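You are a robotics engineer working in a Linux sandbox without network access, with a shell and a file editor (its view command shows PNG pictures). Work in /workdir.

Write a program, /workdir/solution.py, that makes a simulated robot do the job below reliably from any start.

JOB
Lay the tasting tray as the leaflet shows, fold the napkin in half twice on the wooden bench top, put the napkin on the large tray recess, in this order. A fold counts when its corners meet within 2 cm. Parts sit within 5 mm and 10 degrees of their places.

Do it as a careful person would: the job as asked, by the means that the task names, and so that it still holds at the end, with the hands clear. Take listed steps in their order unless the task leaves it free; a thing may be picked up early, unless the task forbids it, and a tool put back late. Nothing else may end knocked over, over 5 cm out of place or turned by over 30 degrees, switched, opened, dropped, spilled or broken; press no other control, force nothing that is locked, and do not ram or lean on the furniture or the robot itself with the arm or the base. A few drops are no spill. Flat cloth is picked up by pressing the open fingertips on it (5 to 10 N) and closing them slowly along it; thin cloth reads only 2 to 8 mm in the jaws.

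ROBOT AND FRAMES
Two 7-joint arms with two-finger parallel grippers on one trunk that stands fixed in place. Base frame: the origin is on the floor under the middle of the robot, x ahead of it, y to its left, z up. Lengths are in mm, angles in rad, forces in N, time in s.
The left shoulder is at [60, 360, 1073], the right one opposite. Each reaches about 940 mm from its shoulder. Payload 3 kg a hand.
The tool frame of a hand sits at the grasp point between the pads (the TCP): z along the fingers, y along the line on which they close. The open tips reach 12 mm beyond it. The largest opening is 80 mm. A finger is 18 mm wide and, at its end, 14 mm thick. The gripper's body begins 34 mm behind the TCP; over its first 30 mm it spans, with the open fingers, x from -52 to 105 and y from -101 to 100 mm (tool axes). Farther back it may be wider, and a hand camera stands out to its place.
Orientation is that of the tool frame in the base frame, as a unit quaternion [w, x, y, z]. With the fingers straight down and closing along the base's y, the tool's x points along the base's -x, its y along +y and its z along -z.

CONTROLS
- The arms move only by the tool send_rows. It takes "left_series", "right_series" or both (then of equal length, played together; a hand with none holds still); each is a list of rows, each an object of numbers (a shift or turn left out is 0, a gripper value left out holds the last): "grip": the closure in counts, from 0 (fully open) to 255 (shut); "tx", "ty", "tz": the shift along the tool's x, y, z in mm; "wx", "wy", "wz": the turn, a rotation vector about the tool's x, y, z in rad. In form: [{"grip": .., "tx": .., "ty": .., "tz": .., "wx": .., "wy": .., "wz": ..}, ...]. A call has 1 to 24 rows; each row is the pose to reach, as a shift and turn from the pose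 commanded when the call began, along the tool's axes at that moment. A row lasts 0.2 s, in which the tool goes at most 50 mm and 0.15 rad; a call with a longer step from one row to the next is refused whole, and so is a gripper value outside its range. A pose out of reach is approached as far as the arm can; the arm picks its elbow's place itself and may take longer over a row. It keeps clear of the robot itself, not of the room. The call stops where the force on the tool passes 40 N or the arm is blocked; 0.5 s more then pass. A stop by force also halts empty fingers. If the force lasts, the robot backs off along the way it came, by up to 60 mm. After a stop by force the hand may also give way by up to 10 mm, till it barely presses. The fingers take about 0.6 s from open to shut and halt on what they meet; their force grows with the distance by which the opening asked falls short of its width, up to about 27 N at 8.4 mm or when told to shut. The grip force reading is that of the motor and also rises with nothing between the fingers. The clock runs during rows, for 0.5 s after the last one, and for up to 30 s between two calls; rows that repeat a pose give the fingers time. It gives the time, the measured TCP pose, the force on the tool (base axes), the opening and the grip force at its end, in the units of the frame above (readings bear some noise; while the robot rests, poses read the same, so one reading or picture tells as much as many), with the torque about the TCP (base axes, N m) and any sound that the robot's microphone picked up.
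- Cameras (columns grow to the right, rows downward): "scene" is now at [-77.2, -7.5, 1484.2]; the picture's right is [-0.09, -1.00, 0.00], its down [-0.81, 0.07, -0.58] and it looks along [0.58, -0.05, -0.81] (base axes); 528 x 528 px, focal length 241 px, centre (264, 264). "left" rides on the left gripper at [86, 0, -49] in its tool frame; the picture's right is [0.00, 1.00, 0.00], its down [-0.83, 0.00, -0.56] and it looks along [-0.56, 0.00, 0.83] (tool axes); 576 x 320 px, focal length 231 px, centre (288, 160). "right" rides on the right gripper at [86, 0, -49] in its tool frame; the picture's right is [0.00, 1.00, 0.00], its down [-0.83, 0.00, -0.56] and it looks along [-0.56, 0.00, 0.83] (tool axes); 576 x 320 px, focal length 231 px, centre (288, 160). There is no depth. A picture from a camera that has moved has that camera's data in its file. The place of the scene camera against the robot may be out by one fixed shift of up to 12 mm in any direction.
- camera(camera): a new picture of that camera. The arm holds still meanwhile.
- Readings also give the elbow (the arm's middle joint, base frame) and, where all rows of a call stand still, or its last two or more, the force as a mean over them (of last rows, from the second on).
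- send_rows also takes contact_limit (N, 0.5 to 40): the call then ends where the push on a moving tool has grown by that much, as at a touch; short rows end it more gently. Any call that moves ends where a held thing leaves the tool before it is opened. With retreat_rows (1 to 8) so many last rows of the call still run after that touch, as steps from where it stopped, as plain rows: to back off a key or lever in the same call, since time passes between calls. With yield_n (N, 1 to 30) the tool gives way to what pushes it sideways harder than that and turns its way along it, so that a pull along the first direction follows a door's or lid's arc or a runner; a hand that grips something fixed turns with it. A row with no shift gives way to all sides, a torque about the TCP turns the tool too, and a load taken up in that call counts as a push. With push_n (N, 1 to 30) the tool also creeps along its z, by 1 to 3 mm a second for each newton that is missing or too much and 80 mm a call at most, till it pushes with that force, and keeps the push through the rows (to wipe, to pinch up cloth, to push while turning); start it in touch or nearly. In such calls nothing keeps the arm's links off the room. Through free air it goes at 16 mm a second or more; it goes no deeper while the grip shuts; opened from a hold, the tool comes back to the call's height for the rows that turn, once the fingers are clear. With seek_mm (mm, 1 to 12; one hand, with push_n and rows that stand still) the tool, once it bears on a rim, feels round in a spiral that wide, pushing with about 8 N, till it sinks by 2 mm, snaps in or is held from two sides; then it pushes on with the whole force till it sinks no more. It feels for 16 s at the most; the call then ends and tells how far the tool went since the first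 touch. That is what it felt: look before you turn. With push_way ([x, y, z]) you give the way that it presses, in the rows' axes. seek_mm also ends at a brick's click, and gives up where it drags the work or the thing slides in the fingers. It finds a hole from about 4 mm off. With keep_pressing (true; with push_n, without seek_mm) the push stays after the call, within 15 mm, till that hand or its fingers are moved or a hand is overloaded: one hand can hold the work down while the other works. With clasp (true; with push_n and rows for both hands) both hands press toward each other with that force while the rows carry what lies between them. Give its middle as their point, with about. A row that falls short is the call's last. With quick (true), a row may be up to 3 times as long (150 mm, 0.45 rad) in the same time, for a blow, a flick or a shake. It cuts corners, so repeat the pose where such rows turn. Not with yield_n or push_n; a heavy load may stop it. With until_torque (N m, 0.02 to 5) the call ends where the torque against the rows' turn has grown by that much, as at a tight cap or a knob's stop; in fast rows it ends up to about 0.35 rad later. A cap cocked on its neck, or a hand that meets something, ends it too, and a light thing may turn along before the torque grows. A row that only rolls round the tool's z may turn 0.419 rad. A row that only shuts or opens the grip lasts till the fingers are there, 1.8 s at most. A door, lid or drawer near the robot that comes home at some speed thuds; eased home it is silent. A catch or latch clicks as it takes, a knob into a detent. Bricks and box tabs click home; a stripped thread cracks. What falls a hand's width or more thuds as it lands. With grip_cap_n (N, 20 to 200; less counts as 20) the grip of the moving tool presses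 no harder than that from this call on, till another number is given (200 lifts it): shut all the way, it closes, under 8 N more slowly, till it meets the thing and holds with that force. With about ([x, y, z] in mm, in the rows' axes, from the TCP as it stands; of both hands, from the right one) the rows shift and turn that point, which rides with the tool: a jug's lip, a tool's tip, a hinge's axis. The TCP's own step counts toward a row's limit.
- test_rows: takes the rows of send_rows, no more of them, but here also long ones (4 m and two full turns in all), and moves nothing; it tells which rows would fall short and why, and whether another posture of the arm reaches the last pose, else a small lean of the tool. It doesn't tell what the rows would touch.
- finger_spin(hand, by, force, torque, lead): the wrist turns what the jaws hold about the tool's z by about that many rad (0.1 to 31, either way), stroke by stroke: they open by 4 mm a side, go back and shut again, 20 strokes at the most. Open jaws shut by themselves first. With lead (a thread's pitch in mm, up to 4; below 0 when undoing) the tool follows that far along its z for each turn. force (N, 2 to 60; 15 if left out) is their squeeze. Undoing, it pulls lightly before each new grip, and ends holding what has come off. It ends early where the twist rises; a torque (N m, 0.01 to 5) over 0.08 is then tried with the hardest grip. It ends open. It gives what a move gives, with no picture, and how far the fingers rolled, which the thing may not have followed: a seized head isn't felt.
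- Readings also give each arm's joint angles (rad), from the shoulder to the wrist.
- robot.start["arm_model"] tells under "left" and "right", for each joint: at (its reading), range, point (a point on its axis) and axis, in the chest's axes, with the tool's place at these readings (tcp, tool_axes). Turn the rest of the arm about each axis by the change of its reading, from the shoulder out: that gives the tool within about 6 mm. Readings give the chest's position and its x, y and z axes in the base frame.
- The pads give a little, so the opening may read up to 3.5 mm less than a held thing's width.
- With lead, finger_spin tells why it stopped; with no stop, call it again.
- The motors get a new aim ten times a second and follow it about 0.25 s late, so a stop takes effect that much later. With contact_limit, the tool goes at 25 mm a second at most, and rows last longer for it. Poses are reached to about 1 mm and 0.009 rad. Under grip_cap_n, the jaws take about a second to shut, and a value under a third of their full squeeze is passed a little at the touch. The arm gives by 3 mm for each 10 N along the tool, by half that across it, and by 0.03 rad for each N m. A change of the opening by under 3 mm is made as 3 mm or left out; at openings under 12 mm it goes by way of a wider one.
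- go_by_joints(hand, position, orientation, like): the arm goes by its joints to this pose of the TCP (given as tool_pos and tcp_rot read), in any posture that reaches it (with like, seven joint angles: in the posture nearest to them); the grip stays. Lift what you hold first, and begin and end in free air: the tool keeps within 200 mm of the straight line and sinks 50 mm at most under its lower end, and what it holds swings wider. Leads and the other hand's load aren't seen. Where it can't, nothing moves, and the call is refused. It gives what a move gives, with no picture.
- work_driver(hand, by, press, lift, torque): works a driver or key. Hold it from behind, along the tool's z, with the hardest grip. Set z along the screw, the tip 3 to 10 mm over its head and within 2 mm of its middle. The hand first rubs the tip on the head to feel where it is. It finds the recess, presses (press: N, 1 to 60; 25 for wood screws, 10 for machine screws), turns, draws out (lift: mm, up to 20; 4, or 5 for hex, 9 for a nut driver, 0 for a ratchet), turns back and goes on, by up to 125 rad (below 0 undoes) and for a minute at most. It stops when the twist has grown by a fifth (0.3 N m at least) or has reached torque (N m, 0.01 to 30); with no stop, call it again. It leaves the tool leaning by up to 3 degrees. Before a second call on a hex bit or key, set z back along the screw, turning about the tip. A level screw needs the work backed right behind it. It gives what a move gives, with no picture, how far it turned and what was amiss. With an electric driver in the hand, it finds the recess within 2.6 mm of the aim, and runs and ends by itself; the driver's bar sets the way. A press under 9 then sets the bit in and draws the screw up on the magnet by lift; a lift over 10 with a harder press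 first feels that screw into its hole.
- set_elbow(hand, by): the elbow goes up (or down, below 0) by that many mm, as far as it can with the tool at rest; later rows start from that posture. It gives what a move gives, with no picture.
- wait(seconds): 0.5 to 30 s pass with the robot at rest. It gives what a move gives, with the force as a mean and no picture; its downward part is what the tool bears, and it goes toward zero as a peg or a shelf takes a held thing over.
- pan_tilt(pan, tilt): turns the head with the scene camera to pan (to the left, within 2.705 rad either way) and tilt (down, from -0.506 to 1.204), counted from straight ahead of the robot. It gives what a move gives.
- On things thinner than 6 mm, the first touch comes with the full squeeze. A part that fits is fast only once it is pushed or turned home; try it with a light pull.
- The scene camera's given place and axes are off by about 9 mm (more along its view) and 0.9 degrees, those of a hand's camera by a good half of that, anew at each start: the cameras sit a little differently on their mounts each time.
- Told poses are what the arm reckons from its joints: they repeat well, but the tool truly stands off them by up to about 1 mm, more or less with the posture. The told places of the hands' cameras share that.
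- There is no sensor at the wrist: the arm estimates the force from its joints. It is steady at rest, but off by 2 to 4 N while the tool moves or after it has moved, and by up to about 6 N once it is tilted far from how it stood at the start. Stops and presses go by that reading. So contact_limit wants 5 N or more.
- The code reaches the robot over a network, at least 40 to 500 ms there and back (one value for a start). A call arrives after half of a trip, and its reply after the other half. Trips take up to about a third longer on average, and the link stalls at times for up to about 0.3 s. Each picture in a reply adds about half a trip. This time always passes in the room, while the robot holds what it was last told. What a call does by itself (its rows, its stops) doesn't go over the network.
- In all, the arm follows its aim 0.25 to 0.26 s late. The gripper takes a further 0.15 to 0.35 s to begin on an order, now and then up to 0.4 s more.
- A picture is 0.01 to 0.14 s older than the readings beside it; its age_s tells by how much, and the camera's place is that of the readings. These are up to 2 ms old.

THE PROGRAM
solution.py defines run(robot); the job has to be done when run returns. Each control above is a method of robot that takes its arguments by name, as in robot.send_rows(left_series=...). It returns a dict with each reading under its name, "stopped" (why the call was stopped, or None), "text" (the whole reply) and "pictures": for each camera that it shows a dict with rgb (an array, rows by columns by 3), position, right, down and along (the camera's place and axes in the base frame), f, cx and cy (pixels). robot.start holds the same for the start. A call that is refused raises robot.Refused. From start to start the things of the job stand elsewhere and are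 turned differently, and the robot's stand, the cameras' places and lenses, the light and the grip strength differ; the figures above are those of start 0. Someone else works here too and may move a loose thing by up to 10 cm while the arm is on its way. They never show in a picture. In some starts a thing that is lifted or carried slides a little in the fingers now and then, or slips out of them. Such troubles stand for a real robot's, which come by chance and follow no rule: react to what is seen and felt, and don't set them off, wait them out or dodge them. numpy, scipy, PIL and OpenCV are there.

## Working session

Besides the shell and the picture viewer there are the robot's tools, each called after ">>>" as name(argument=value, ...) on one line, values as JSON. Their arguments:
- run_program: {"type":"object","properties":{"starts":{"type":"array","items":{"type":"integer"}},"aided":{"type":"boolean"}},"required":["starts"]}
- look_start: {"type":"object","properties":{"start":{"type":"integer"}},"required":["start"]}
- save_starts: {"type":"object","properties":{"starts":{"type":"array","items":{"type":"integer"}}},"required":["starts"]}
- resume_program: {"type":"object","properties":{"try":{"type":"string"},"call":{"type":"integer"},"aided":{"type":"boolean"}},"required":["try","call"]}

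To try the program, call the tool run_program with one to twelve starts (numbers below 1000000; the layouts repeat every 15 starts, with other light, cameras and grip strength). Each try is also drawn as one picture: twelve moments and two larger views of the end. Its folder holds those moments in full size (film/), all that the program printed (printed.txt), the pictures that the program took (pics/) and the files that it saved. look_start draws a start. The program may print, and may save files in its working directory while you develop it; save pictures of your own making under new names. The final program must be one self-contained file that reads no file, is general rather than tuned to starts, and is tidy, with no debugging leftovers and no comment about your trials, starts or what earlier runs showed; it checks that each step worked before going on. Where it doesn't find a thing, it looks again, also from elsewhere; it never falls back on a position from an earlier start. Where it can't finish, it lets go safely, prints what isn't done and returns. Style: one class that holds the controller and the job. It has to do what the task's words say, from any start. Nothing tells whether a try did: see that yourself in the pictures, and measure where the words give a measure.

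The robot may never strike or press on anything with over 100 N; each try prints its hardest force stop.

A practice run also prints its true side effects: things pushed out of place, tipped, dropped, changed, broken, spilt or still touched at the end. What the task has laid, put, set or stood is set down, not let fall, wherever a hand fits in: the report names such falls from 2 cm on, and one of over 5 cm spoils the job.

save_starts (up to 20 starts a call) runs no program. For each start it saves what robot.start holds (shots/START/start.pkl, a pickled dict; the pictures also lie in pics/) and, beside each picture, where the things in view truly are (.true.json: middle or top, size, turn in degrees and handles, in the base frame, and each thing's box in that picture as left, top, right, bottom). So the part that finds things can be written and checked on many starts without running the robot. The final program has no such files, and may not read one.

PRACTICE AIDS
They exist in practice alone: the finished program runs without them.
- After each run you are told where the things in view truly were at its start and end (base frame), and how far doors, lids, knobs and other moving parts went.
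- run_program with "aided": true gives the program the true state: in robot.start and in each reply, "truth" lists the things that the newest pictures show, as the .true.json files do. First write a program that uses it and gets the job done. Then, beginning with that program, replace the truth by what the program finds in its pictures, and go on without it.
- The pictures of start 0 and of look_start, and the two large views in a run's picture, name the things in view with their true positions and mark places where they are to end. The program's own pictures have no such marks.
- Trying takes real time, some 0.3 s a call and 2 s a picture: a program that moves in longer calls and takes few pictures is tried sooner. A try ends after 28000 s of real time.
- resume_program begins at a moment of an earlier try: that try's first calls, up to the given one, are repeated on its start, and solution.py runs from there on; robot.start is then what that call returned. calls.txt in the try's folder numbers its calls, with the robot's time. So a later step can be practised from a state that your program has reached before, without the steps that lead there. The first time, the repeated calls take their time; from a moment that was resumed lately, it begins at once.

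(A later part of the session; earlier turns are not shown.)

```bash
cd /workdir/dev; wc -l p[0-9]_*.py; cat build.py; cat e_log.py e_cloth.py e_6.py
```

```text
    40 p0_head.py
   218 p1_motion.py
    98 p2_vision.py
   114 p3_tray.py
   315 p4_parts.py
   649 p5_lay.py
   292 p6_cloth.py
   550 p7_fold.py
  2276 total
import sys,glob,os
# build.py [experiment file]  -> /workdir/solution.py
here=os.path.dirname(os.path.abspath(__file__))
def source():
    return ''.join(open(f).read() for f in sorted(glob.glob(here+'/p[0-9]*_*.py')))
def module():
    g={}; exec(compile(source(),'job','exec'),g); return g
if __name__=='__main__':
    s=source().rstrip('\n')+'\n'
    tail=''.join(open(f).read() for f in sys.argv[1:]) if len(sys.argv)>1 else '\n\ndef run(robot):\n    TastingJob(robot).work()\n'
    open('/workdir/solution.py','w').write(s+tail)
    compile(s+tail,'solution','exec')


import pickle, traceback, time, os
np.set_printoptions(precision=1, suppress=True, linewidth=170)
class Dev(TastingJob):
    out = None
    def log(self, *a):
        if Dev.out is None: Dev.out = open('log.txt', 'w')
        print('%.0f' % self.state['clock'], *a, file=Dev.out, flush=True)
    def shoot(self, hand):
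        o = self.robot.camera(camera=hand)
        v = self.as_view(hand, o['pictures'][hand], self.pose(hand), self.gap(hand))
        v.truth = o.get('truth', [])
        self.last_truth = v.truth
        self.shots = getattr(self, 'shots', [])
        import inspect
        tag = '/'.join(f.function for f in inspect.stack()[1:5] if f.function not in ('look_at', 'wrapped', 'run', '<listcomp>', '<module>', '_run_code', '_run_module_as_main'))
        v.index = len(self.shots)
        self.shots.append(dict(hand=hand, pic=o['pictures'][hand], tool=v.tool, gap=v.gap, truth=v.truth, tag=tag, clock=self.state['clock'],
                               tray=None if self.tray is None else self.tray.copy(), other=self.pose('left' if hand == 'right' else 'right')))
        nap = [t for t in v.truth if t['name'] == 'napkin']
        if nap and getattr(self, 'show_napkin', False): self.log('   shot', v.index, hand, tag, np.array(nap[0]['own_corners']).astype(int).tolist(), nap[0]['lies_open'])
        return v
    def call(self, control, **a):
        ok = super().call(control, **a)
        if not ok: self.log('  STOP', self.state['stopped'][:70].replace('the force on the tool','F').replace('stopped in ','').replace('changed by as much as','chg'), 'z', [(round(float(self.pose(h)[0][2]),1), self.state[h+'_force']) for h in self.HANDS if h+'_series' in a])
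        extra = [x for x in self.state['text'].split('\n') if not x.startswith(('left', 'right', 'chest', 'head', 'clock', 'stopped'))]
        extra = [x for x in extra if x.strip() and 'stops so far' not in x and 'picture' not in x]
        if extra: self.log('  TEXT', str(extra)[:160])
        return ok
    def truth_of(self, part):
        key = {'cake': 'petit', 'fork': 'fork'}.get(part.kind, 'card')
        c = part.place + (27 * part.rot[:, 0] if part.kind == 'fork' else -5.5 * part.rot[:, 2] if part.kind == 'card' else 0)
        T = [t for t in self.last_truth if key in t['name']]
        if not T: return ''
        t = min(T, key=lambda t: np.linalg.norm(t['centre'] - c))
        return 'err %s yaw %.0f tilt %s/%.0f' % (c - t['centre'], self.wrap(self.heading(part.rot[:, 0]) - t['yaw'] - 90, 90), t['tilt'], np.degrees(np.arccos(min(1, part.rot[2, 2]))))
    def inspect(self, slot):
        p = super().inspect(slot); self.log('inspect', slot, p.place, '%.2f' % p.support, self.truth_of(p)); return p
    def search_for(self, slot):
        self.log('search', slot); super().search_for(slot)
    def pick(self, slot, hand, plan):
        ok = super().pick(slot, hand, plan)
        self.log('pick', slot, hand, ok, 'cost %.1f' % plan.cost, plan.hold[0], 'pitch %.0f' % np.degrees(np.arcsin(plan.hold[1][2, 0])), 'lean', plan.lean, 'gap', self.gap(hand), self.state[hand + '_grasp_force']); return ok
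    def put_down(self, slot, hand, plan, relay):
        h = plan.hold[0].copy()
        try: r = super().put_down(slot, hand, plan, relay)
        except self.Trouble as e: self.log('TROUBLE', e); raise
        if np.abs(h - plan.hold[0]).max() > 1: self.log('  HOLD changed', slot, h, plan.hold[0])
        return r
    def route(self, slot, hand, hold, place, rot):
        t = time.process_time(); w = super().route(slot, hand, hold, place, rot)
        top = max(p[2] for p, _ in w) - self.bench - hold[0][2] - self.STANCE[self.loose[slot].kind]
        self.log('  route', slot, len(w), 'top %.0f' % top, 'HIGH' if top > 45 else '', 'cpu %.1f' % (time.process_time() - t)); return w
    def carry(self, slot, hand, hold, place, rot):
        try: super().carry(slot, hand, hold, place, rot)
        finally:
            if 'truth' in self.robot.start:
                self.shoot(hand); self.log('  carried', slot, self.gap(hand), self.truth_of(self.held_part(hand, self.loose[slot], hold)))
    def set_gap(self, hand, gap, rows=1, **k):
        if gap == 14 and self.lane is None and 'truth' in self.robot.start:
            self.shoot(hand); t=[t for t in self.last_truth if 'card' in t['name']]
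            if t: self.log('  card before release', self.to_tray(t[0]['centre']), t[0]['tilt'], self.to_tray(self.pose(hand)[0]))
        return super().set_gap(hand, gap, rows, **k)
    def follow(self, paths, **k):
        ok = super().follow(paths, **k)
        if not ok and not self.state['stopped']: self.log('  SHORT', {h: (self.pose(h)[0], p[-1][0], self.joints(h)) for h, p in paths.items()})
        return ok
    def measure_seated(self, slot, views):
        part, ok = super().measure_seated(slot, views)
        self.log('seated', slot, ok, part.place - self.seat(slot).place, '%.2f' % part.support, self.truth_of(part)); return part, ok
    def dump(self):
        pickle.dump(dict(shots=getattr(self, 'shots', []), mount=self.mount, tray=self.tray, wood=self.wood, laid=self.laid, extra=getattr(self, 'extra', None), model=self.model, more=getattr(self, 'more', {})), open('dump.pkl', 'wb'))


class Cl(Dev):
    show_napkin = False
    def note(self, t): self.log('NOTE', t)
    def own(self):
        nap = [t for t in getattr(self, 'last_truth', []) if t['name'] == 'napkin']
        return np.array(nap[0]['own_corners'], float) if nap else None
    def held_corner(self, hand):
        C = self.own()
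        if C is None: return ''
        d = np.linalg.norm(C - self.pose(hand)[0], axis=1); k = np.argsort(d)
        return 'c%d@%.0f' % (k[0], d[k[0]]) + (' c%d@%.0f' % (k[1], d[k[1]]) if d[k[1]] < 70 else '')
    def snap(self, tag):
        if 'truth' not in self.robot.start and not getattr(self, 'aided', False): return
        o = self.robot.camera(camera='scene')
        self.more = getattr(self, 'more', {}); self.scenes = getattr(self, 'scenes', [])
        self.scenes.append((tag, self.state['clock'], o['pictures']['scene'], o.get('truth', [])))
        if any(t['name'] == 'napkin' for t in o.get('truth', [])): self.last_truth = o['truth']
        self.extra = self.scenes
        self.log('SNAP', tag, self.corner_list())
    def pinch(self, *a, **aims):
        ok = super().pinch(*a, **aims)
        for hand in aims:
            self.shoot(hand)
        self.log('pinch', *['%s y%.0f p%.0f gap %.1f %s;' % (h[0], self.yaw_of(h), np.degrees(np.arcsin(-self.pose(h)[1][2, 0])), self.gap(h), self.held_corner(h)) for h in aims])
        return ok
    def touch_down(self, poses):
        super().touch_down(poses)
        self.log('touch', [(round(self.pose(h)[0][2] - p[2], 1), self.state[h + '_force'][2]) for h, (p, R) in poses.items()])
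    def farthest_corner(self, o, way):
        c = super().farthest_corner(o, way); C = self.own()
        t = '' if C is None else 'c%d@%.0f' % (np.argmin(np.linalg.norm(C[:, :2] - c.tip, axis=1)), np.linalg.norm(C[:, :2] - c.tip, axis=1).min())
        self.log('corner', c.tip.round(), '%.0f open %.0f blunt %.0f' % (self.heading(c.inward), c.opening, c.blunt), c.sure, c.clean, t); return c
    def hanging_shape(self):
        S = super().hanging_shape(); C = self.own(); p = S[S[:, 2] < S[:, 2].min() + 4].mean(0); top = self.pose('left')[0]
        self.log('hangs', (p - top).round(), '' if C is None else (C[np.argsort(C[:, 2])[:2]] - p).round().tolist()); return S
    def catch_tip(self):
        super().catch_tip(); self.shoot('right')
        self.log('caught', self.gap('right'), 'y%.0f' % self.yaw_of('right'), self.held_corner('right'))
    def stretch(self, most):
        a = self.span(); s = super().stretch(most); self.log('stretch %.0f -> %.0f of %.0f' % (a, s, most)); return s
    def survey_bench(self):
        super().survey_bench(); self.log('lane', self.lane.origin, '%.1f' % self.lane.yaw); self.more = dict(getattr(self, 'more', {}), lane=self.lane)
    def call(self, control, **a):
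        if 'contact_limit' in a and self.lane is not None:
            ok = TastingJob.call(self, control, **a)
            if not ok and 'passed its limit' in self.state['stopped']: self.log('  STOP 40', self.state['stopped'][:60])
            return ok
        q = self.joints(a['hand']) if control == 'set_elbow' else None
        ok = super().call(control, **a)
        if q is not None: self.log('elbow', a['hand'][0], q[:3], self.joints(a['hand'])[:3])
        if control == 'wait' and self.lane is not None: self.snap('hang')
        return ok
    def corner_list(self, lane=None):
        C = self.own()
        if C is None: return ''
        return ' '.join('%d,%d,%d' % tuple(c) for c in np.c_[self.on_lane(C[:, :2], lane), C[:, 2] - 740].round().astype(int))
    def pairs(self, n):
        C = self.own()
        return '' if C is None else np.sort(np.linalg.norm(C[:, None] - C, axis=-1)[np.triu_indices(4, 1)])[:n].round().astype(int)
    def is_folded(self, o, long):
        r = self.rectangle(o); ok = super().is_folded(o, long)
        self.log('MARK folded', int(long), ok, '%.0fx%.0f fill %.2f' % (r.long, r.short, r.fill), self.pairs(2 if long > 200 else 6), self.corner_list()); return ok
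    def final(self):
        self.take_turn('left'); self.set_gap('left', 80)
        v = self.look_at('left', self.from_tray((0, 102, 0)), 330, 0, 0, (0, 10, 20, 30))
        t = [t for t in v.truth if t['name'] == 'napkin']
        if t: self.log('MARK final', (self.to_tray(t[0]['centre']) - [0, 102.3, 0]).round(), self.pairs(6))
    def middle_holds(self, o, leeway):
        m = super().middle_holds(o, leeway)
        self.log('MARK middles', m and self.on_lane(np.array(m[0])).round().astype(int).tolist(), self.corner_list()); return m
    def hem_holds(self, o):
        m = super().hem_holds(o)
        self.log('MARK hem', m and self.on_lane(np.array(m[0])).round().astype(int).tolist(), self.corner_list()); return m
    def spread_napkin(self, o):
        self.log('MARK spread', self.on_lane(o[0]).round()); super().spread_napkin(o)
    def fetch_napkin(self, o):
        self.log('MARK fetch'); super().fetch_napkin(o)
    def tail_of(self, strip):
        t = super().tail_of(strip); self.log('MARK tail %.0f' % t, self.corner_list(strip)); return t
    def centre_napkin(self):
        r = super().centre_napkin(); self.log('MARK centred notch %.0f' % r, self.pairs(6)); return r
    def survey_napkin(self, along):
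        if self.state['clock'] > self.CAP: raise KeyboardInterrupt
        return super().survey_napkin(along)
    CAP = 1700
    def is_neat_strip(self, o, leeway):
        ok = super().is_neat_strip(o, leeway)
        if self.rectangle(o).short < 185: self.log('MARK flaws', self.strip_flaws(o), ok)
        return ok
    def draw_tail(self, hand):
        self.log('STEP draw_tail', hand); super().draw_tail(hand)
    def second_fold(self, *a):
        self.log('STEP second_fold'); r = super().second_fold(*a); self.log('MARK f2 done seen %.0f' % r, self.pairs(6), self.corner_list(self.strip)); return r
    def flatten_corner(self, *a):
        self.snap('f2'); self.log('MARK f2 released', self.pairs(6), self.corner_list(self.strip)); super().flatten_corner(*a)
    def strip_at_brink(self):
        s = self.strip = super().strip_at_brink(); self.log('MARK strip', '%.1f len %.0f over %.0f sides %.0f %.0f' % (s.yaw, s.length, s.overhang, s.side, s.far_side), self.corner_list(s)); return s
    def far_corner(self, o, s):
        n = super().far_corner(o, s)
        if self.has_cloth('left'): self.log('MARK far', n, 'gap', self.gap('left'), self.corner_list(s))
        return n
    def carry_napkin(self, *a):
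        self.log('STEP carry_napkin'); return super().carry_napkin(*a)
    def square_at(self, *a):
        o = super().square_at(*a); r = self.rectangle(o)
        self.log('MARK square', (self.to_tray(np.r_[r.middle, 0])[:2] - [0, 102.3]).round(), '%.0f %.0fx%.0f' % (self.wrap(r.yaw - self.tray[3], 90), r.long, r.short), self.pairs(6)); return o
    def see_corner(self, near):
        c = super().see_corner(near); C = self.own()
        if C is not None:
            k = np.argsort(np.linalg.norm(C[:, :2] - c.tip, axis=1))[:2]; F = self.turn('z', self.heading(c.inward))[:2, :2]
            self.log('MARK tips', self.on_lane(c.tip).round(), 'open %.0f' % c.opening, *['c%d %s z%.0f' % (i, ((C[i, :2] - c.tip) @ F).round().astype(int), C[i, 2] - 740) for i in k])
        return c


def run(robot):
    j = Cl(robot)
    try:
        j.lay_tray(j.calibrate())
    except Exception:
        j.log(traceback.format_exc())
    try:
        j.log('MARK LAID')
        j.CAP = j.state['clock'] + 1000
        j.do_napkin()
        j.check_tray()
        j.final()
    except BaseException:
        j.log(traceback.format_exc())
    try: j.hands_clear()
    except Exception: j.log(traceback.format_exc())
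    j.dump()
```

```bash
cd /workdir/dev; cat p7_fold.py
```

```text
    # ------------------------------------------------------------------ the free bench

    SIDE = 311.0

    def find_brink(self, views):
        """The bench's front edge, or None: the strongest line across the pictures that they all show in the same place."""
        middle = np.round(self.from_tray((-250, 410, 0))[:2])
        cells = self.grid(middle + [-130, -120], middle + [110, 120], 1.0, self.bench)
        steps = np.inf
        for view in views:
            pixels = self.project(view, cells)
            bands = np.median(self.sample(self.tones(view), pixels).reshape(len(cells), -1, 30, 3), 2)
            seen = ndimage.minimum_filter1d(self.sample(view.clear, pixels).reshape(len(cells), -1, 30).min(2), 13, axis=0)
            slopes = ndimage.gaussian_filter1d(bands * [3, 3, 1], 2.0, axis=0, order=1)
            steps = np.minimum(steps, np.linalg.norm(slopes, axis=-1) * (seen > 0.99))
        strength = np.median(ndimage.maximum_filter1d(steps, 9, axis=0), 1)
        if strength.max() < 0.032:
            return None
        first = max(np.argmax(strength > 0.7 * strength.max()) - 4, 0)
        points = [cells[first + row, 30 * band + 15, :2] for band, row in enumerate(np.argmax(steps[first:first + 20], 0))]
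        slope = np.median([(a[0] - b[0]) / (a[1] - b[1]) for a, b in itertools.combinations(points, 2)])
        return Record(origin=np.array([np.median([x + slope * (middle[1] - y) for x, y in points]), middle[1]]),
                      yaw=-np.degrees(np.arctan(slope)))

    def find_lane(self, brink, view):
        """The lane of bare bench, as wide as the napkin, that leads from the front edge past the tray's left end."""
        cells = self.grid(brink.origin + [12, -300], brink.origin + [400, 420], 2.0, self.bench + 2)
        pixels = self.project(view, cells)
        rosy, cool, light = np.moveaxis(self.sample(self.tones(view), pixels), -1, 0)
        napkin = ndimage.binary_opening(self.sample(self.likeness(view, "napkin"), pixels) > 0.3, iterations=3)
        napkin = ndimage.binary_dilation(ndimage.binary_fill_holes(napkin), iterations=14)
        rough = np.abs(light - ndimage.median_filter(light, 15)) > 0.2
        seen = ndimage.binary_erosion(self.sample(view.clear, pixels) > 0.99, iterations=3, border_value=1)
        taken = ((np.abs(rosy) > 0.07) | (np.abs(cool) > 0.13) | rough) & seen & ~napkin
        labels = ndimage.label(ndimage.binary_closing(taken, iterations=2))[0]
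        taken &= (np.bincount(labels.ravel())[labels] > 70) & (labels > 0)
        taken |= (np.abs(self.to_tray(cells)[..., :2]) < self.TRAY_HALF).all(-1)
        along, across = self.on_lane(cells[taken][:, :2], brink).T
        across = across[along < self.SIDE]

        def crowding(shift):
            """The cloth may run over the rim of the low plate on its right, but not over the light things on its left."""
            left, right = (self.SIDE / 2 + 12 - np.abs(across - shift)[side * (across - shift) > 0].min(initial=999)
                           for side in (1, -1))
            return 4 * max(left, 0) + max(right, 0) + 0.02 * shift

        return Record(origin=self.spot(0, min(range(-100, 140, 2), key=crowding), brink), yaw=brink.yaw,
                      others=cKDTree(cells[taken][:, :2]))

    def spot(self, along, across=0.0, lane=None):
        """A point of a lane: along it from the bench's front edge, and to the left of its middle."""
        lane = lane or self.lane
        return lane.origin + along * self.level(lane.yaw) + across * self.level(lane.yaw + 90)

    def on_lane(self, points, lane=None):
        lane = lane or self.lane
        return (points - lane.origin) @ self.turn("z", lane.yaw)[:2, :2]

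    def along(self, stations, span, stances, across=0.0, skew=0.0, step=14.0):
        """Takes both hands through stations (along, height) of the lane, a span apart."""
        self.lead_pair([(self.spot(along, across), height) for along, height in stations], self.lane.yaw + skew, span,
                       stances, step)

    def survey_bench(self):
        """Finds the bench's front edge and the free lane, once the parts have left it."""
        self.take_turn("left")
        self.set_gap("left", 80)
        for back in (0, 50):
            views = [self.look_at("left", self.over_bench(self.from_tray((x - back, 410, 0)), 0), 360, 0, pitch, (0, 10))
                     for x, pitch in ((-230, -28), (-150, -20))]
            brink = all(views) and self.find_brink(views)
            if brink:
                self.lane = self.find_lane(brink, views[1])
                return
        raise self.Trouble("the bench's front edge is not in sight")

    def survey_napkin(self, along):
        """The napkin's whole outline, seen from above with both hands out of the way."""
        self.take_turn("left")
        self.set_gap("left", 80)
        places = [self.spot(*place) for place in ((along, 0), (130, 90), (260, -150), (110, -150))]
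        outline = None
        while places:
            view = self.look_at("left", self.over_bench(places.pop(0), 0), 380, 0, -15, (0, 10, 20))
            if view is None:
                continue
            last, outline = outline, self.napkin_outline(view) or outline
            if outline and (outline.sure.mean() > 0.97 or last):
                break
            if outline:
                places.insert(0, outline.points.mean(0) + [20, 0])
        if outline is None:
            raise self.Trouble("the napkin is not in sight")
        return outline

    # ------------------------------------------------------------------ spreading the napkin

    CORNER_STANCE = (90, 30)

    def clear_of_others(self, point, yaw):
        """How far the fingers of a pinch stay from the other things on the bench."""
        return self.lane.others.query(point + np.outer([-25, 25], self.level(yaw + 90)))[0].min()

    def rim_hold(self, outline):
        """The aim for the left hand's pinch on the rim, a hand's width from one of the corners, or None if the napkin is
        out of its reach. Best is a straight edge clockwise of a sharp, square corner: the longer flap then lands on top."""
        holds = []
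        for corner, side in itertools.product(self.corners(outline), (-1, 1)):
            flaws = (self.crookedness(outline, corner.index + 6 * side, corner.index + 62 * side)
                     + self.crookedness(outline, corner.index + 8 * side, corner.index + 90 * side) / 5
                     + abs(corner.opening - 90) / 7 + min(corner.blunt, 8) + 20 * (not corner.sure) + 5 * (side > 0))
            holds.append((flaws, self.corner_at(outline, (corner.index + 65 * side) % len(outline.points), (2, 20))))
        aims = [self.aim_at(hold, (0, 180)) for _, hold in sorted(holds, key=lambda entry: entry[0])]
        return next((aim for aim in aims + [(outline.points.mean(0), (0, -45, -90))]
                     if self.clear_of_others(aim[0], aim[1][0]) > 26 and self.on_lane(aim[0])[0] > 40
                     and self.pinching_pose("left", self.PINCH_GAP, 0.0, *aim)), None)

    def fetch_napkin(self, outline):
        """The right hand draws the napkin back to the lane."""
        self.take_turn("right")
        if not self.pinch(right=(outline.points.mean(0), (0, 45, -45, 90))):
            raise self.Trouble("the pinch at the napkin caught nothing")
        self.lift_clear("right")
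        self.lead(right=[(self.spot(150, -80), 300, self.yaw_of("right"))])
        self.put_napkin_down()

    def hang_up(self, aim):
        """The left hand lifts the napkin by its rim, and the right one takes the corner that then hangs lowest.
        Returns the left hand's stance."""
        if not self.pinch(left=aim):
            raise self.Trouble("the pinch at the napkin's rim caught nothing")
        yaw = float(np.clip(self.yaw_of("left"), -170, 70))
        self.lift_clear("left")
        self.lead(25, left=[((aim[0] + 2 * self.spot(200)) / 3, 360, yaw), (self.spot(90, -90), 570, yaw)])
        self.call("wait", seconds=1.5)
        self.catch_tip()
        return -yaw, 0

    def draw_tip(self, span, stance):
        """Draws what hangs between the hands over the bench's front edge, so that its lowest corner lies flat.
        The left hand then lets go."""
        stances = stance, self.CORNER_STANCE
        self.call("wait", seconds=1.0)
        self.along([(-55, 330), (-55, 130), (60, 110)], span, stances, -40, step=18)
        self.along([(265, 110)], span - 5, stances, -50, -8)
        self.lead(left=[(self.spot(290, min(span / 2 - 90, 70)), 40, -stance[0])],
                  right=[(self.spot(238, -95 - span / 2), 68, 82, 15)])
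        self.release("left")

    def draw_tail(self, hand):
        """Lets the napkin hang from one hand and draws it over the bench's front edge, so that its lowest corner lies flat."""
        yaw = 60 if hand == "right" else -60
        self.lead(20, **{hand: [(self.spot(along, across), height, yaw) for along, across, height in (
            (40, -20, 470), (-35, 40, 470), (-35, 40, 320), (255, -105, 265))]})

    def take_two_corners(self, aim):
        """Gets two neighbouring corners into the hands and returns the span at which the edge between them is taut.
        The right hand keeps its corner, while the left one moves on to the corner that hangs lowest."""
        stance = self.hang_up(aim)
        length = self.span()
        self.along([(70, 340)], length - 60, (stance, (80, 75)), -50, step=20)
        self.along([(60, 340)], length - 40, (stance, self.CORNER_STANCE), -50)
        span = self.stretch(length + 50)
        for _ in range(4):
            if span > 315:
                self.draw_tip(span, stance)
                self.take_corner(self.spot(95, -40))
            else:
                self.along([(70, 470)], min(span, 220), (stance, self.CORNER_STANCE), 50, step=20)
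                self.release("left", gap=60)
                self.park("left")
                self.draw_tail("right")
                self.lead(right=[(self.spot(245, -270), 100, 82, 15)])
                self.take_corner(self.spot(60, -20))
            stance = (70, 0)
            self.lift_clear(*self.HANDS)
            self.along([(150, 260), (60, 340)], 222, (stance, self.CORNER_STANCE), -50, step=18)
            span = self.stretch(450)
            if 212 < span < 335 and self.gap("left") <= self.ONE_LAYER:
                return span
        raise self.Trouble("no two neighbouring corners were caught")

    def spread_napkin(self, aim):
        """Opens the napkin and draws it over the bench's front edge, which smooths it, till it lies on the lane."""
        span = self.take_two_corners(aim)
        stances = (60, 15), (90, 25)
        self.along([(-65, 330)], span, stances, 10, step=18)
        self.call("wait", seconds=1.0)
        # The right hand has the deeper hold, so it keeps behind.
        self.along([(-65, 170), (80, 170), (185, 150), (245, 50)], span, stances, 10, -6)
        self.shed(*self.HANDS)

    def put_napkin_down(self):
        """Gives up any hold on the napkin, and not before it lies on the bench."""
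        holders = [hand for hand in self.HANDS if self.has_cloth(hand)]
        if holders and max(self.pose(hand)[0][2] for hand in holders) > self.bench + 100:
            holder = holders[0]
            self.release(*(hand for hand in self.HANDS if hand != holder), gap=60)
            self.take_turn(holder)
            if self.pose(holder)[0][2] < self.bench + 300:
                self.line(holder, self.over_bench(self.pose(holder)[0], 300))
            self.jump(holder, *self.reaching(holder, self.over_bench(self.spot(60, -20), 470), 0))
            try:
                self.draw_tail(holder)
            except self.Trouble:
                self.line(holder, self.over_bench(self.spot(150, -40), 265))
            self.line(holder, self.over_bench(self.pose(holder)[0] - [20, 0, 0], 60), step=20)
            self.shed(holder)
        elif holders:
            self.shed(*self.HANDS)
        else:
            self.release(*self.HANDS)

    # ------------------------------------------------------------------ folding the napkin

    INSET = 24.0
    HEM = 42.0

    def near_corners(self, outline):
        return [self.farthest_corner(outline, -self.level(self.lane.yaw - 45 * side)) for side in (1, -1)]

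    def hem_holds(self, outline):
        """Two points of the top layer just behind the corners nearest to the robot, and the length of cloth between them;
        or None unless a whole edge faces the robot."""
        left, right = self.near_corners(outline)
        frame = self.turn("z", self.heading(left.tip - right.tip) - 90)[:2, :2]
        if abs(np.linalg.norm(left.tip - right.tip) - self.SIDE) > 40 or abs(self.heading(frame[:, 0]) - self.lane.yaw) > 25:
            return None
        along, across = ((outline.points - (left.tip + right.tip) / 2) @ frame).T
        beside = across[np.abs(along - self.HEM) < 20]
        before = along[(np.abs(across) < self.SIDE / 2 - 40) & (along < 100)]
        if not (len(before) and np.abs(before).max() < 25 and len(beside) and abs(np.ptp(beside) - self.SIDE) < 40):
            return None
        inset = self.INSET + max(np.ptp(beside) - self.SIDE - 3, 0)
        points = [(left.tip + right.tip) / 2 + frame @ [self.HEM + np.percentile(before, 60), side]
                  for side in (beside.max() - inset, beside.min() + inset)]
        return points, max(self.SIDE, np.ptp(beside)) - 2 * inset

    def middle_holds(self, outline, leeway):
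        """The points inside the middles of the left and the right edge, and the length of cloth between them;
        or None unless the napkin lies spread on the lane, with no more than its far hem turned over."""
        corners, middles = self.near_corners(outline), []
        for corner, side in zip(corners, (1, -1)):
            first, last = sorted(corner.index - side * steps for steps in (10, int(self.SIDE / 2) + 15))
            if not corner.clean or self.crookedness(outline, first, last) > 10:
                return None
            edge = np.take(outline.points, np.arange(first, last), 0, mode="wrap")
            middles.append(edge[np.argmin(np.abs(np.linalg.norm(edge - corner.tip, axis=1) - self.SIDE / 2))])
        near, middle = (np.linalg.norm(a - b) - self.SIDE for a, b in ((corners[0].tip, corners[1].tip), middles))
        inward = self.INSET * self.unit(middles[1] - middles[0])
        points = [middles[0] + inward, middles[1] - inward]
        frame = self.turn("z", self.heading(inward) + 90)[:2, :2]
        beyond = min(along[np.abs(across) < 15].max() for along, across in (((outline.points - p) @ frame).T for p in points))
        if not (-15 < near < 10 and -25 < middle < 10 and beyond > self.SIDE / 2 - self.HEM - 16 * leeway):
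            return None
        return points, self.SIDE - 2 * self.INSET

    def lay_by_ridge(self, points, length, height, stations):
        """Pinches a ridge at two points near the side edges, lifts the napkin by it, and draws what then hangs
< truncated lines 260-294 >
...e crease, how much wider than a half it is
        at its ends, and how far apart the tips of its open corners lie."""
        shape = self.rectangle(outline)
        yaw = self.wrap(shape.yaw - 90, 180)
        along, across = ((outline.points - shape.middle) @ self.turn("z", yaw)[:2, :2]).T
        crease = (along > 0) & (np.abs(across) < 110)
        depth = np.polyval(np.polyfit(across[crease], along[crease], 1), across) - along
        ends = [depth[(side * across > 110) & (depth > 110)] for side in (1, -1)]
        return np.array([np.ptp(across[depth > 110]) - self.SIDE,
                         max(np.percentile(end, 85) if len(end) else np.inf for end in ends) - self.SIDE / 2,
                         max(self.notch(outline, yaw + way) for way in (135, -135))])

    OVERHANG = 22.0
    GRIP_INSIDE = 54.0
    FLIPPED_WRIST = (0.8, 0.5, -0.2, 2.5, -2.5, 1.1, 1.5)
    SWEEP = ((2, 15, 48), (17, 25, 12), (44, 30, -12), (100, 36, -15), (215, 38, -10))

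    def strip_at_brink(self):
        """The strip as it hangs over the bench's front edge, as a lane from that edge along its middle.
        It tells the strip's length on the bench, and how far to the left its open side lies at the edge."""
        view = self.look_at("left", self.over_bench(self.spot(130, -15), 0), 330, 0, -15)
        outline = view and self.napkin_outline(view)
        if not outline:
            raise self.Trouble("the napkin is not in sight")
        inside = outline.points[(outline.points - self.lane.origin) @ self.level(self.lane.yaw) > 8]
        shape = self.rectangle(Record(points=inside, area=outline.area))
        yaw = self.wrap(shape.yaw, 180)
        reach = (shape.middle - self.lane.origin) @ self.level(self.lane.yaw) / np.cos(np.radians(yaw - self.lane.yaw))
        strip = Record(origin=shape.middle - reach * self.level(yaw), yaw=yaw)
        along, across = self.on_lane(outline.points, strip).T
        strip.side = float(np.median(across[(np.abs(along - max(along.min(), 0) - 10) < 10) & (across > across.max() - 40)]))
        strip.length, strip.far_side = self.far_corner(outline, strip)
        end = along[(np.abs(across - strip.side + 25) < 17) & (along < 60)]
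        strip.overhang = max(-float(np.median(end)), 0.0) if len(end) else 0.0
        return strip

    def far_corner(self, outline, strip):
        """Where the open corner at a strip's far end lies on the strip's lane."""
        points = self.on_lane(outline.points[outline.sure], strip)
        tip = points[np.argmax(points.sum(1))]
        near = points[np.linalg.norm(points - tip, axis=1) < 22]
        if len(near) < 30 or tip[0] < 200:
            raise self.Trouble("the napkin's far end is not in sight")
        return np.percentile(near, 85, axis=0)

    def tail_of(self, strip):
        """The length of cloth beyond the bench's edge. The left hand, which is before that edge, sees how far it droops."""
        view = self.shoot("left")
        cells = np.array([[self.over_bench(self.spot(-strip.overhang, strip.side - inside, strip), -depth)
                           for inside in range(10, 41, 3)] for depth in range(32)])
        cloth = (self.sample(self.likeness(view, "napkin"), self.project(view, cells)) > 0.5).mean(1) > 0.5
        droop = np.argmin(np.r_[cloth, False])
        return float(np.clip(np.hypot(strip.overhang, droop) + droop / 5, 10, 34))

    def slide_to_brink(self, outline):
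        """Slides the strip till one end hangs a little over the bench's front edge: not so far that it droops."""
        shape = self.rectangle(outline)
        middle, yaw = shape.middle, self.wrap(shape.yaw - 20, 180) + 20
        if abs(self.wrap(yaw - self.lane.yaw, 180)) > 30:
            goal = self.spot(235, -10)
            self.shove("left", middle, yaw - 90, goal, 0)
            middle = goal
        for attempt in range(3):
            # Cloth follows a pull better than a push, so the fingers take it ahead of its middle.
            goal = self.SIDE / 2 - self.OVERHANG
            ahead = 50 * np.sign(goal - self.on_lane(middle)[0])
            self.shove("left", middle + ahead * self.level(yaw), yaw - 90, self.spot(goal + ahead, -15), self.lane.yaw - yaw)
            strip = self.strip_at_brink()
            excess = self.SIDE - strip.length - self.OVERHANG
            if -4 - attempt < excess < 6.5 + 3 * attempt and abs(strip.yaw - self.lane.yaw) < 4 + attempt:
                return strip
            middle, yaw = self.spot(strip.length - self.SIDE / 2, 0, strip), strip.yaw
        raise self.Trouble("the napkin could not be slid to the bench's edge")

    def brink_pose(self, lane, along, across, height, roll):
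        """The left hand's pose with its fingertips at a place of a lane, and rolled up from pointing down
        to pointing along the lane; rolled more if it is out of reach."""
        # The wrist comes back from pointing ahead only if the fingers point a little outward of the arm.
        outward = np.clip(28 + self.heading(lane.origin - self.forward("left", self.joints("left"))[2][1, :2]), 0, 18)
        tips = self.over_bench(self.spot(along, across, lane), height)
        rots = [self.facing(lane.yaw - 90, 0, roll + extra) @ self.turn("y", outward) for extra in range(0, 31, 6)]
        poses = [(tips - self.TIP * rot[:, 2], rot) for rot in rots]
        return next((pose for pose in poses if roll > 20 or self.posture("left", *pose) is not None), poses[0])

    def second_fold(self, outline):
        """Takes the overhanging end of the strip by its faces, so that both layers are held, and lays it on the other end.
        Returns how far apart the corners are then seen to lie."""
        strip = self.slide_to_brink(outline)

        def station(along, height, roll, side=strip.side):
            return self.brink_pose(strip, along, side - self.GRIP_INSIDE, height, roll)

        self.set_gap("left", 80)
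        if not (self.jump("left", *station(-70, 110, 70), self.FLIPPED_WRIST) and self.line("left", *station(-55, -6, 75))):
            raise self.Trouble("the left hand did not get to the bench's edge")
        tail = self.tail_of(strip)
        if not self.line("left", *station(5, -6, 75), step=5, contact_limit=8):
            raise self.Trouble("the left hand was stopped at the bench's edge")
        # The lower finger rises close along the bench's front, so that it gets under all that hangs there.
        self.follow({"left": [(*station(-4 + gap / 7.5, -gap / 14, 75), gap) for gap in (64, 48, 32, 16, 8, 0, 0, 0, 0, 0)]})
        sweep = [station(*values) for values in self.SWEEP]
        if not (self.has_cloth("left") and self.follow({"left": sweep}, step=10) and self.has_cloth("left")):
            raise self.Trouble("the napkin's end did not stay in the fingers")
        outline = self.napkin_outline(self.shoot("left"))
        if not outline:
            raise self.Trouble("the napkin is not in sight")
        far, side = self.far_corner(outline, strip)
        end = far - tail - 4
        self.follow({"left": [station(end - 3, 32, -10, side), station(end, 14, -5, side)]}, step=6)
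        self.release("left", gap=20)
        self.flatten_corner("left", self.spot(far, side, strip), strip.yaw + 45, -180)
        outline = self.square_at(self.spot(far - 70, side - 70, strip), "left", 4)
        return max(self.far_corner(outline, strip)[0] - far, self.notch(outline, strip.yaw + 45),
                   2 * (self.rectangle(outline).long - self.SIDE / 2 - 5))

    def flatten_corner(self, hand, tip, way, turn):
        """Strokes a corner that may stand up outwards, just clear of the cloth, and presses it flat."""
        rot = self.facing(way + turn)
        first, last = (self.over_bench(tip - back * self.level(way), self.TIP) for back in (80, 26))
        self.set_gap(hand, 6)
        self.follow({hand: [(first + 45 * self.UP, rot), (first + 11 * self.UP, rot)]}, step=12)
        self.follow({hand: [(last + 9 * self.UP, rot)]}, step=6)
        self.follow({hand: [(last - 5 * self.UP, rot)]}, step=1.6, contact_limit=8)
        self.rise(hand)

    # ------------------------------------------------------------------ putting the napkin on the tray

    LEADING = -68.0
    ROUNDS = 26

    def square_at(self, point, hand, height):
        """The folded napkin's outline, seen from close by."""
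        self.set_gap(hand, 80)
        view = self.look_at(hand, self.over_bench(point, height), 250, 0, -10, (0, 10, 20, 30))
        outline = view and self.napkin_outline(view, height)
        if not outline:
            raise self.Trouble("the napkin is not in sight")
        self.track_tray(view)
        return outline

    def turn_square(self, outline):
        """Turns the folded napkin so that its closed corner points at the tray, and returns its new outline."""
        square, goal = self.rectangle(outline), self.spot(125, -28)
        self.shove("left", square.middle, -45, goal, self.LEADING + 135 - self.wrap(square.yaw, 90))
        return self.square_at(goal, "left", 4)

    def carry_napkin(self, outline):
        """Draws the folded napkin into the recess, unless it is there already. It is taken at its closed corner,
        where a pinch does not shift one layer against another."""
        square = self.rectangle(outline)
        self.take_turn("right")
        if np.linalg.norm(square.middle - self.seat_of_napkin()) < 60:
            return
        yaw = self.wrap(square.yaw + 45 - self.LEADING, 90) + self.LEADING
        tip = outline.points[np.argmax(outline.points @ self.level(yaw))]
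        if not any(self.pinch(gap, right=(tip - gap / 2 * self.level(yaw), yaw - np.arange(0, 41, 10))) for gap in (40, 50)):
            raise self.Trouble("the pinch at the folded napkin caught nothing")
        self.lift_clear("right", height=42)
        start = self.to_tray(self.pose("right")[0])[1]
        # Both fingertips have to bear on the cloth as they open, so the hand goes no farther out than it can stay upright.
        out = next((x for x in range(30, -30, -5) if self.posture(
            "right", self.from_tray((x + 8, 30, 20)), self.facing(self.tray[3] - 80)) is not None), -30)
        self.lead(8, right=[(self.from_tray((x, y, 0)), height, self.tray[3] + turn) for x, y, height, turn in (
            (out / 2 - 60, 190, 42, -62), (out / 2 - 15, 120, 40, -65), (out, 30, 36, -80)) if y < max(start - 20, 40)])
        self.unpinch("right", 40, self.TRAY_BASE)

    def centre_napkin(self):
        """Slides the napkin to the middle of the recess and squares it up there.
        Returns how far apart its corners are seen to lie."""
        for _ in range(5):
            outline = self.square_at(self.seat_of_napkin(), "right", self.TRAY_BASE + 4)
            if not self.is_folded(outline, self.SIDE / 2):
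                return np.inf
            square, goal = self.rectangle(outline), self.seat_of_napkin()
            askew = self.wrap(square.yaw - self.tray[3] + 20, 90) - 20
            # The creases stand higher than the open edges, which makes them seem farther out.
            middle = square.middle + self.turn("z", self.tray[3] + askew)[:2, :2] @ [-2.5, 1.0]
            if np.linalg.norm(goal - middle) < 2.4 and abs(askew) < 5:
                return self.notch(outline, self.tray[3] + askew + 135)
            near = -30 * self.level(self.tray[3])
            self.shove("right", middle + self.turn("z", askew)[:2, :2] @ near, self.tray[3] + askew / 2, goal + near, -askew,
                       self.TRAY_BASE)
        raise self.Trouble("the napkin is not in the middle of the recess")

    def seat_of_napkin(self):
        return self.from_tray((*self.HOLLOWS["napkin"][:2], 0))[:2]

    def is_folded(self, outline, long):
        shape = self.rectangle(outline)
        return -14 < shape.long - long < 22 and -14 < shape.short - self.SIDE / 2 < 18 and shape.fill > 0.85

    def is_neat_strip(self, outline, leeway):
        return self.is_folded(outline, self.SIDE) and (self.strip_flaws(outline) < np.array([14, 5, 16]) * leeway).all()

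    def do_napkin(self):
        """Works the napkin on, step by step. Each step begins with a look at what the last one has left."""
        for hand in self.HANDS:
            self.set_gap(hand, 80, grip_cap_n=200)
        self.survey_bench()
        state, turns, failures = "heap", 0, 0
        for count in range(self.ROUNDS):
            leeway = 1 + max(count - 6, 0) / 40
            try:
                outline = self.survey_napkin(160 if count else 215)
                if state in ("square", "turned") and self.is_folded(outline, self.SIDE / 2):
                    if state == "square":
                        outline, state = self.turn_square(outline), "turned"
                    self.carry_napkin(outline)
                    if self.centre_napkin() < 24 * leeway:
                        return
                    state = "heap"
                elif state == "strip" and self.is_neat_strip(outline, leeway):
                    state = "square" if self.second_fold(outline) < 18 * leeway else "heap"
                elif state == "smooth" and (holds := self.middle_holds(outline, leeway)):
                    self.first_fold(holds)
                    state = "strip"
                elif state != "heap" and turns < 5 and (holds := self.hem_holds(outline)):
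                    self.turn_over(holds)
                    state, turns = "smooth", turns + 1
                elif aim := self.rim_hold(outline):
                    state, turns = "heap", 0
                    self.spread_napkin(aim)
                    state = "spread"
                else:
                    state = "heap"
                    self.fetch_napkin(outline)
                failures = 0
            except self.setbacks as trouble:
                self.note(trouble)
                self.put_napkin_down()
                failures += 1
                state = state if failures < 2 else "heap"
        raise self.Trouble("the napkin could not be folded")

    # ------------------------------------------------------------------ the job

    def note(self, trouble):
        print(f"Trying again, as {trouble}.")

    def hands_clear(self):
        """Sets down whatever is still held and takes both hands away from the bench."""
        for hand in self.HANDS:
            if self.tray is not None and self.gap(hand) < 60:
                self.let_go(hand)
            self.park(hand)

    def work(self):
        steps = [("lay the tray", lambda: self.lay_tray(self.calibrate())),
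                 ("fold the napkin and put it in the large recess", self.do_napkin),
                 ("see that the tray is still as it was laid", self.check_tray)]
        try:
            while steps:
                steps[0][1]()
                steps.pop(0)
        except self.setbacks as trouble:
            print(f"Not done, as {trouble}: {'; '.join(name for name, _ in steps)}.")
        self.hands_clear()
```

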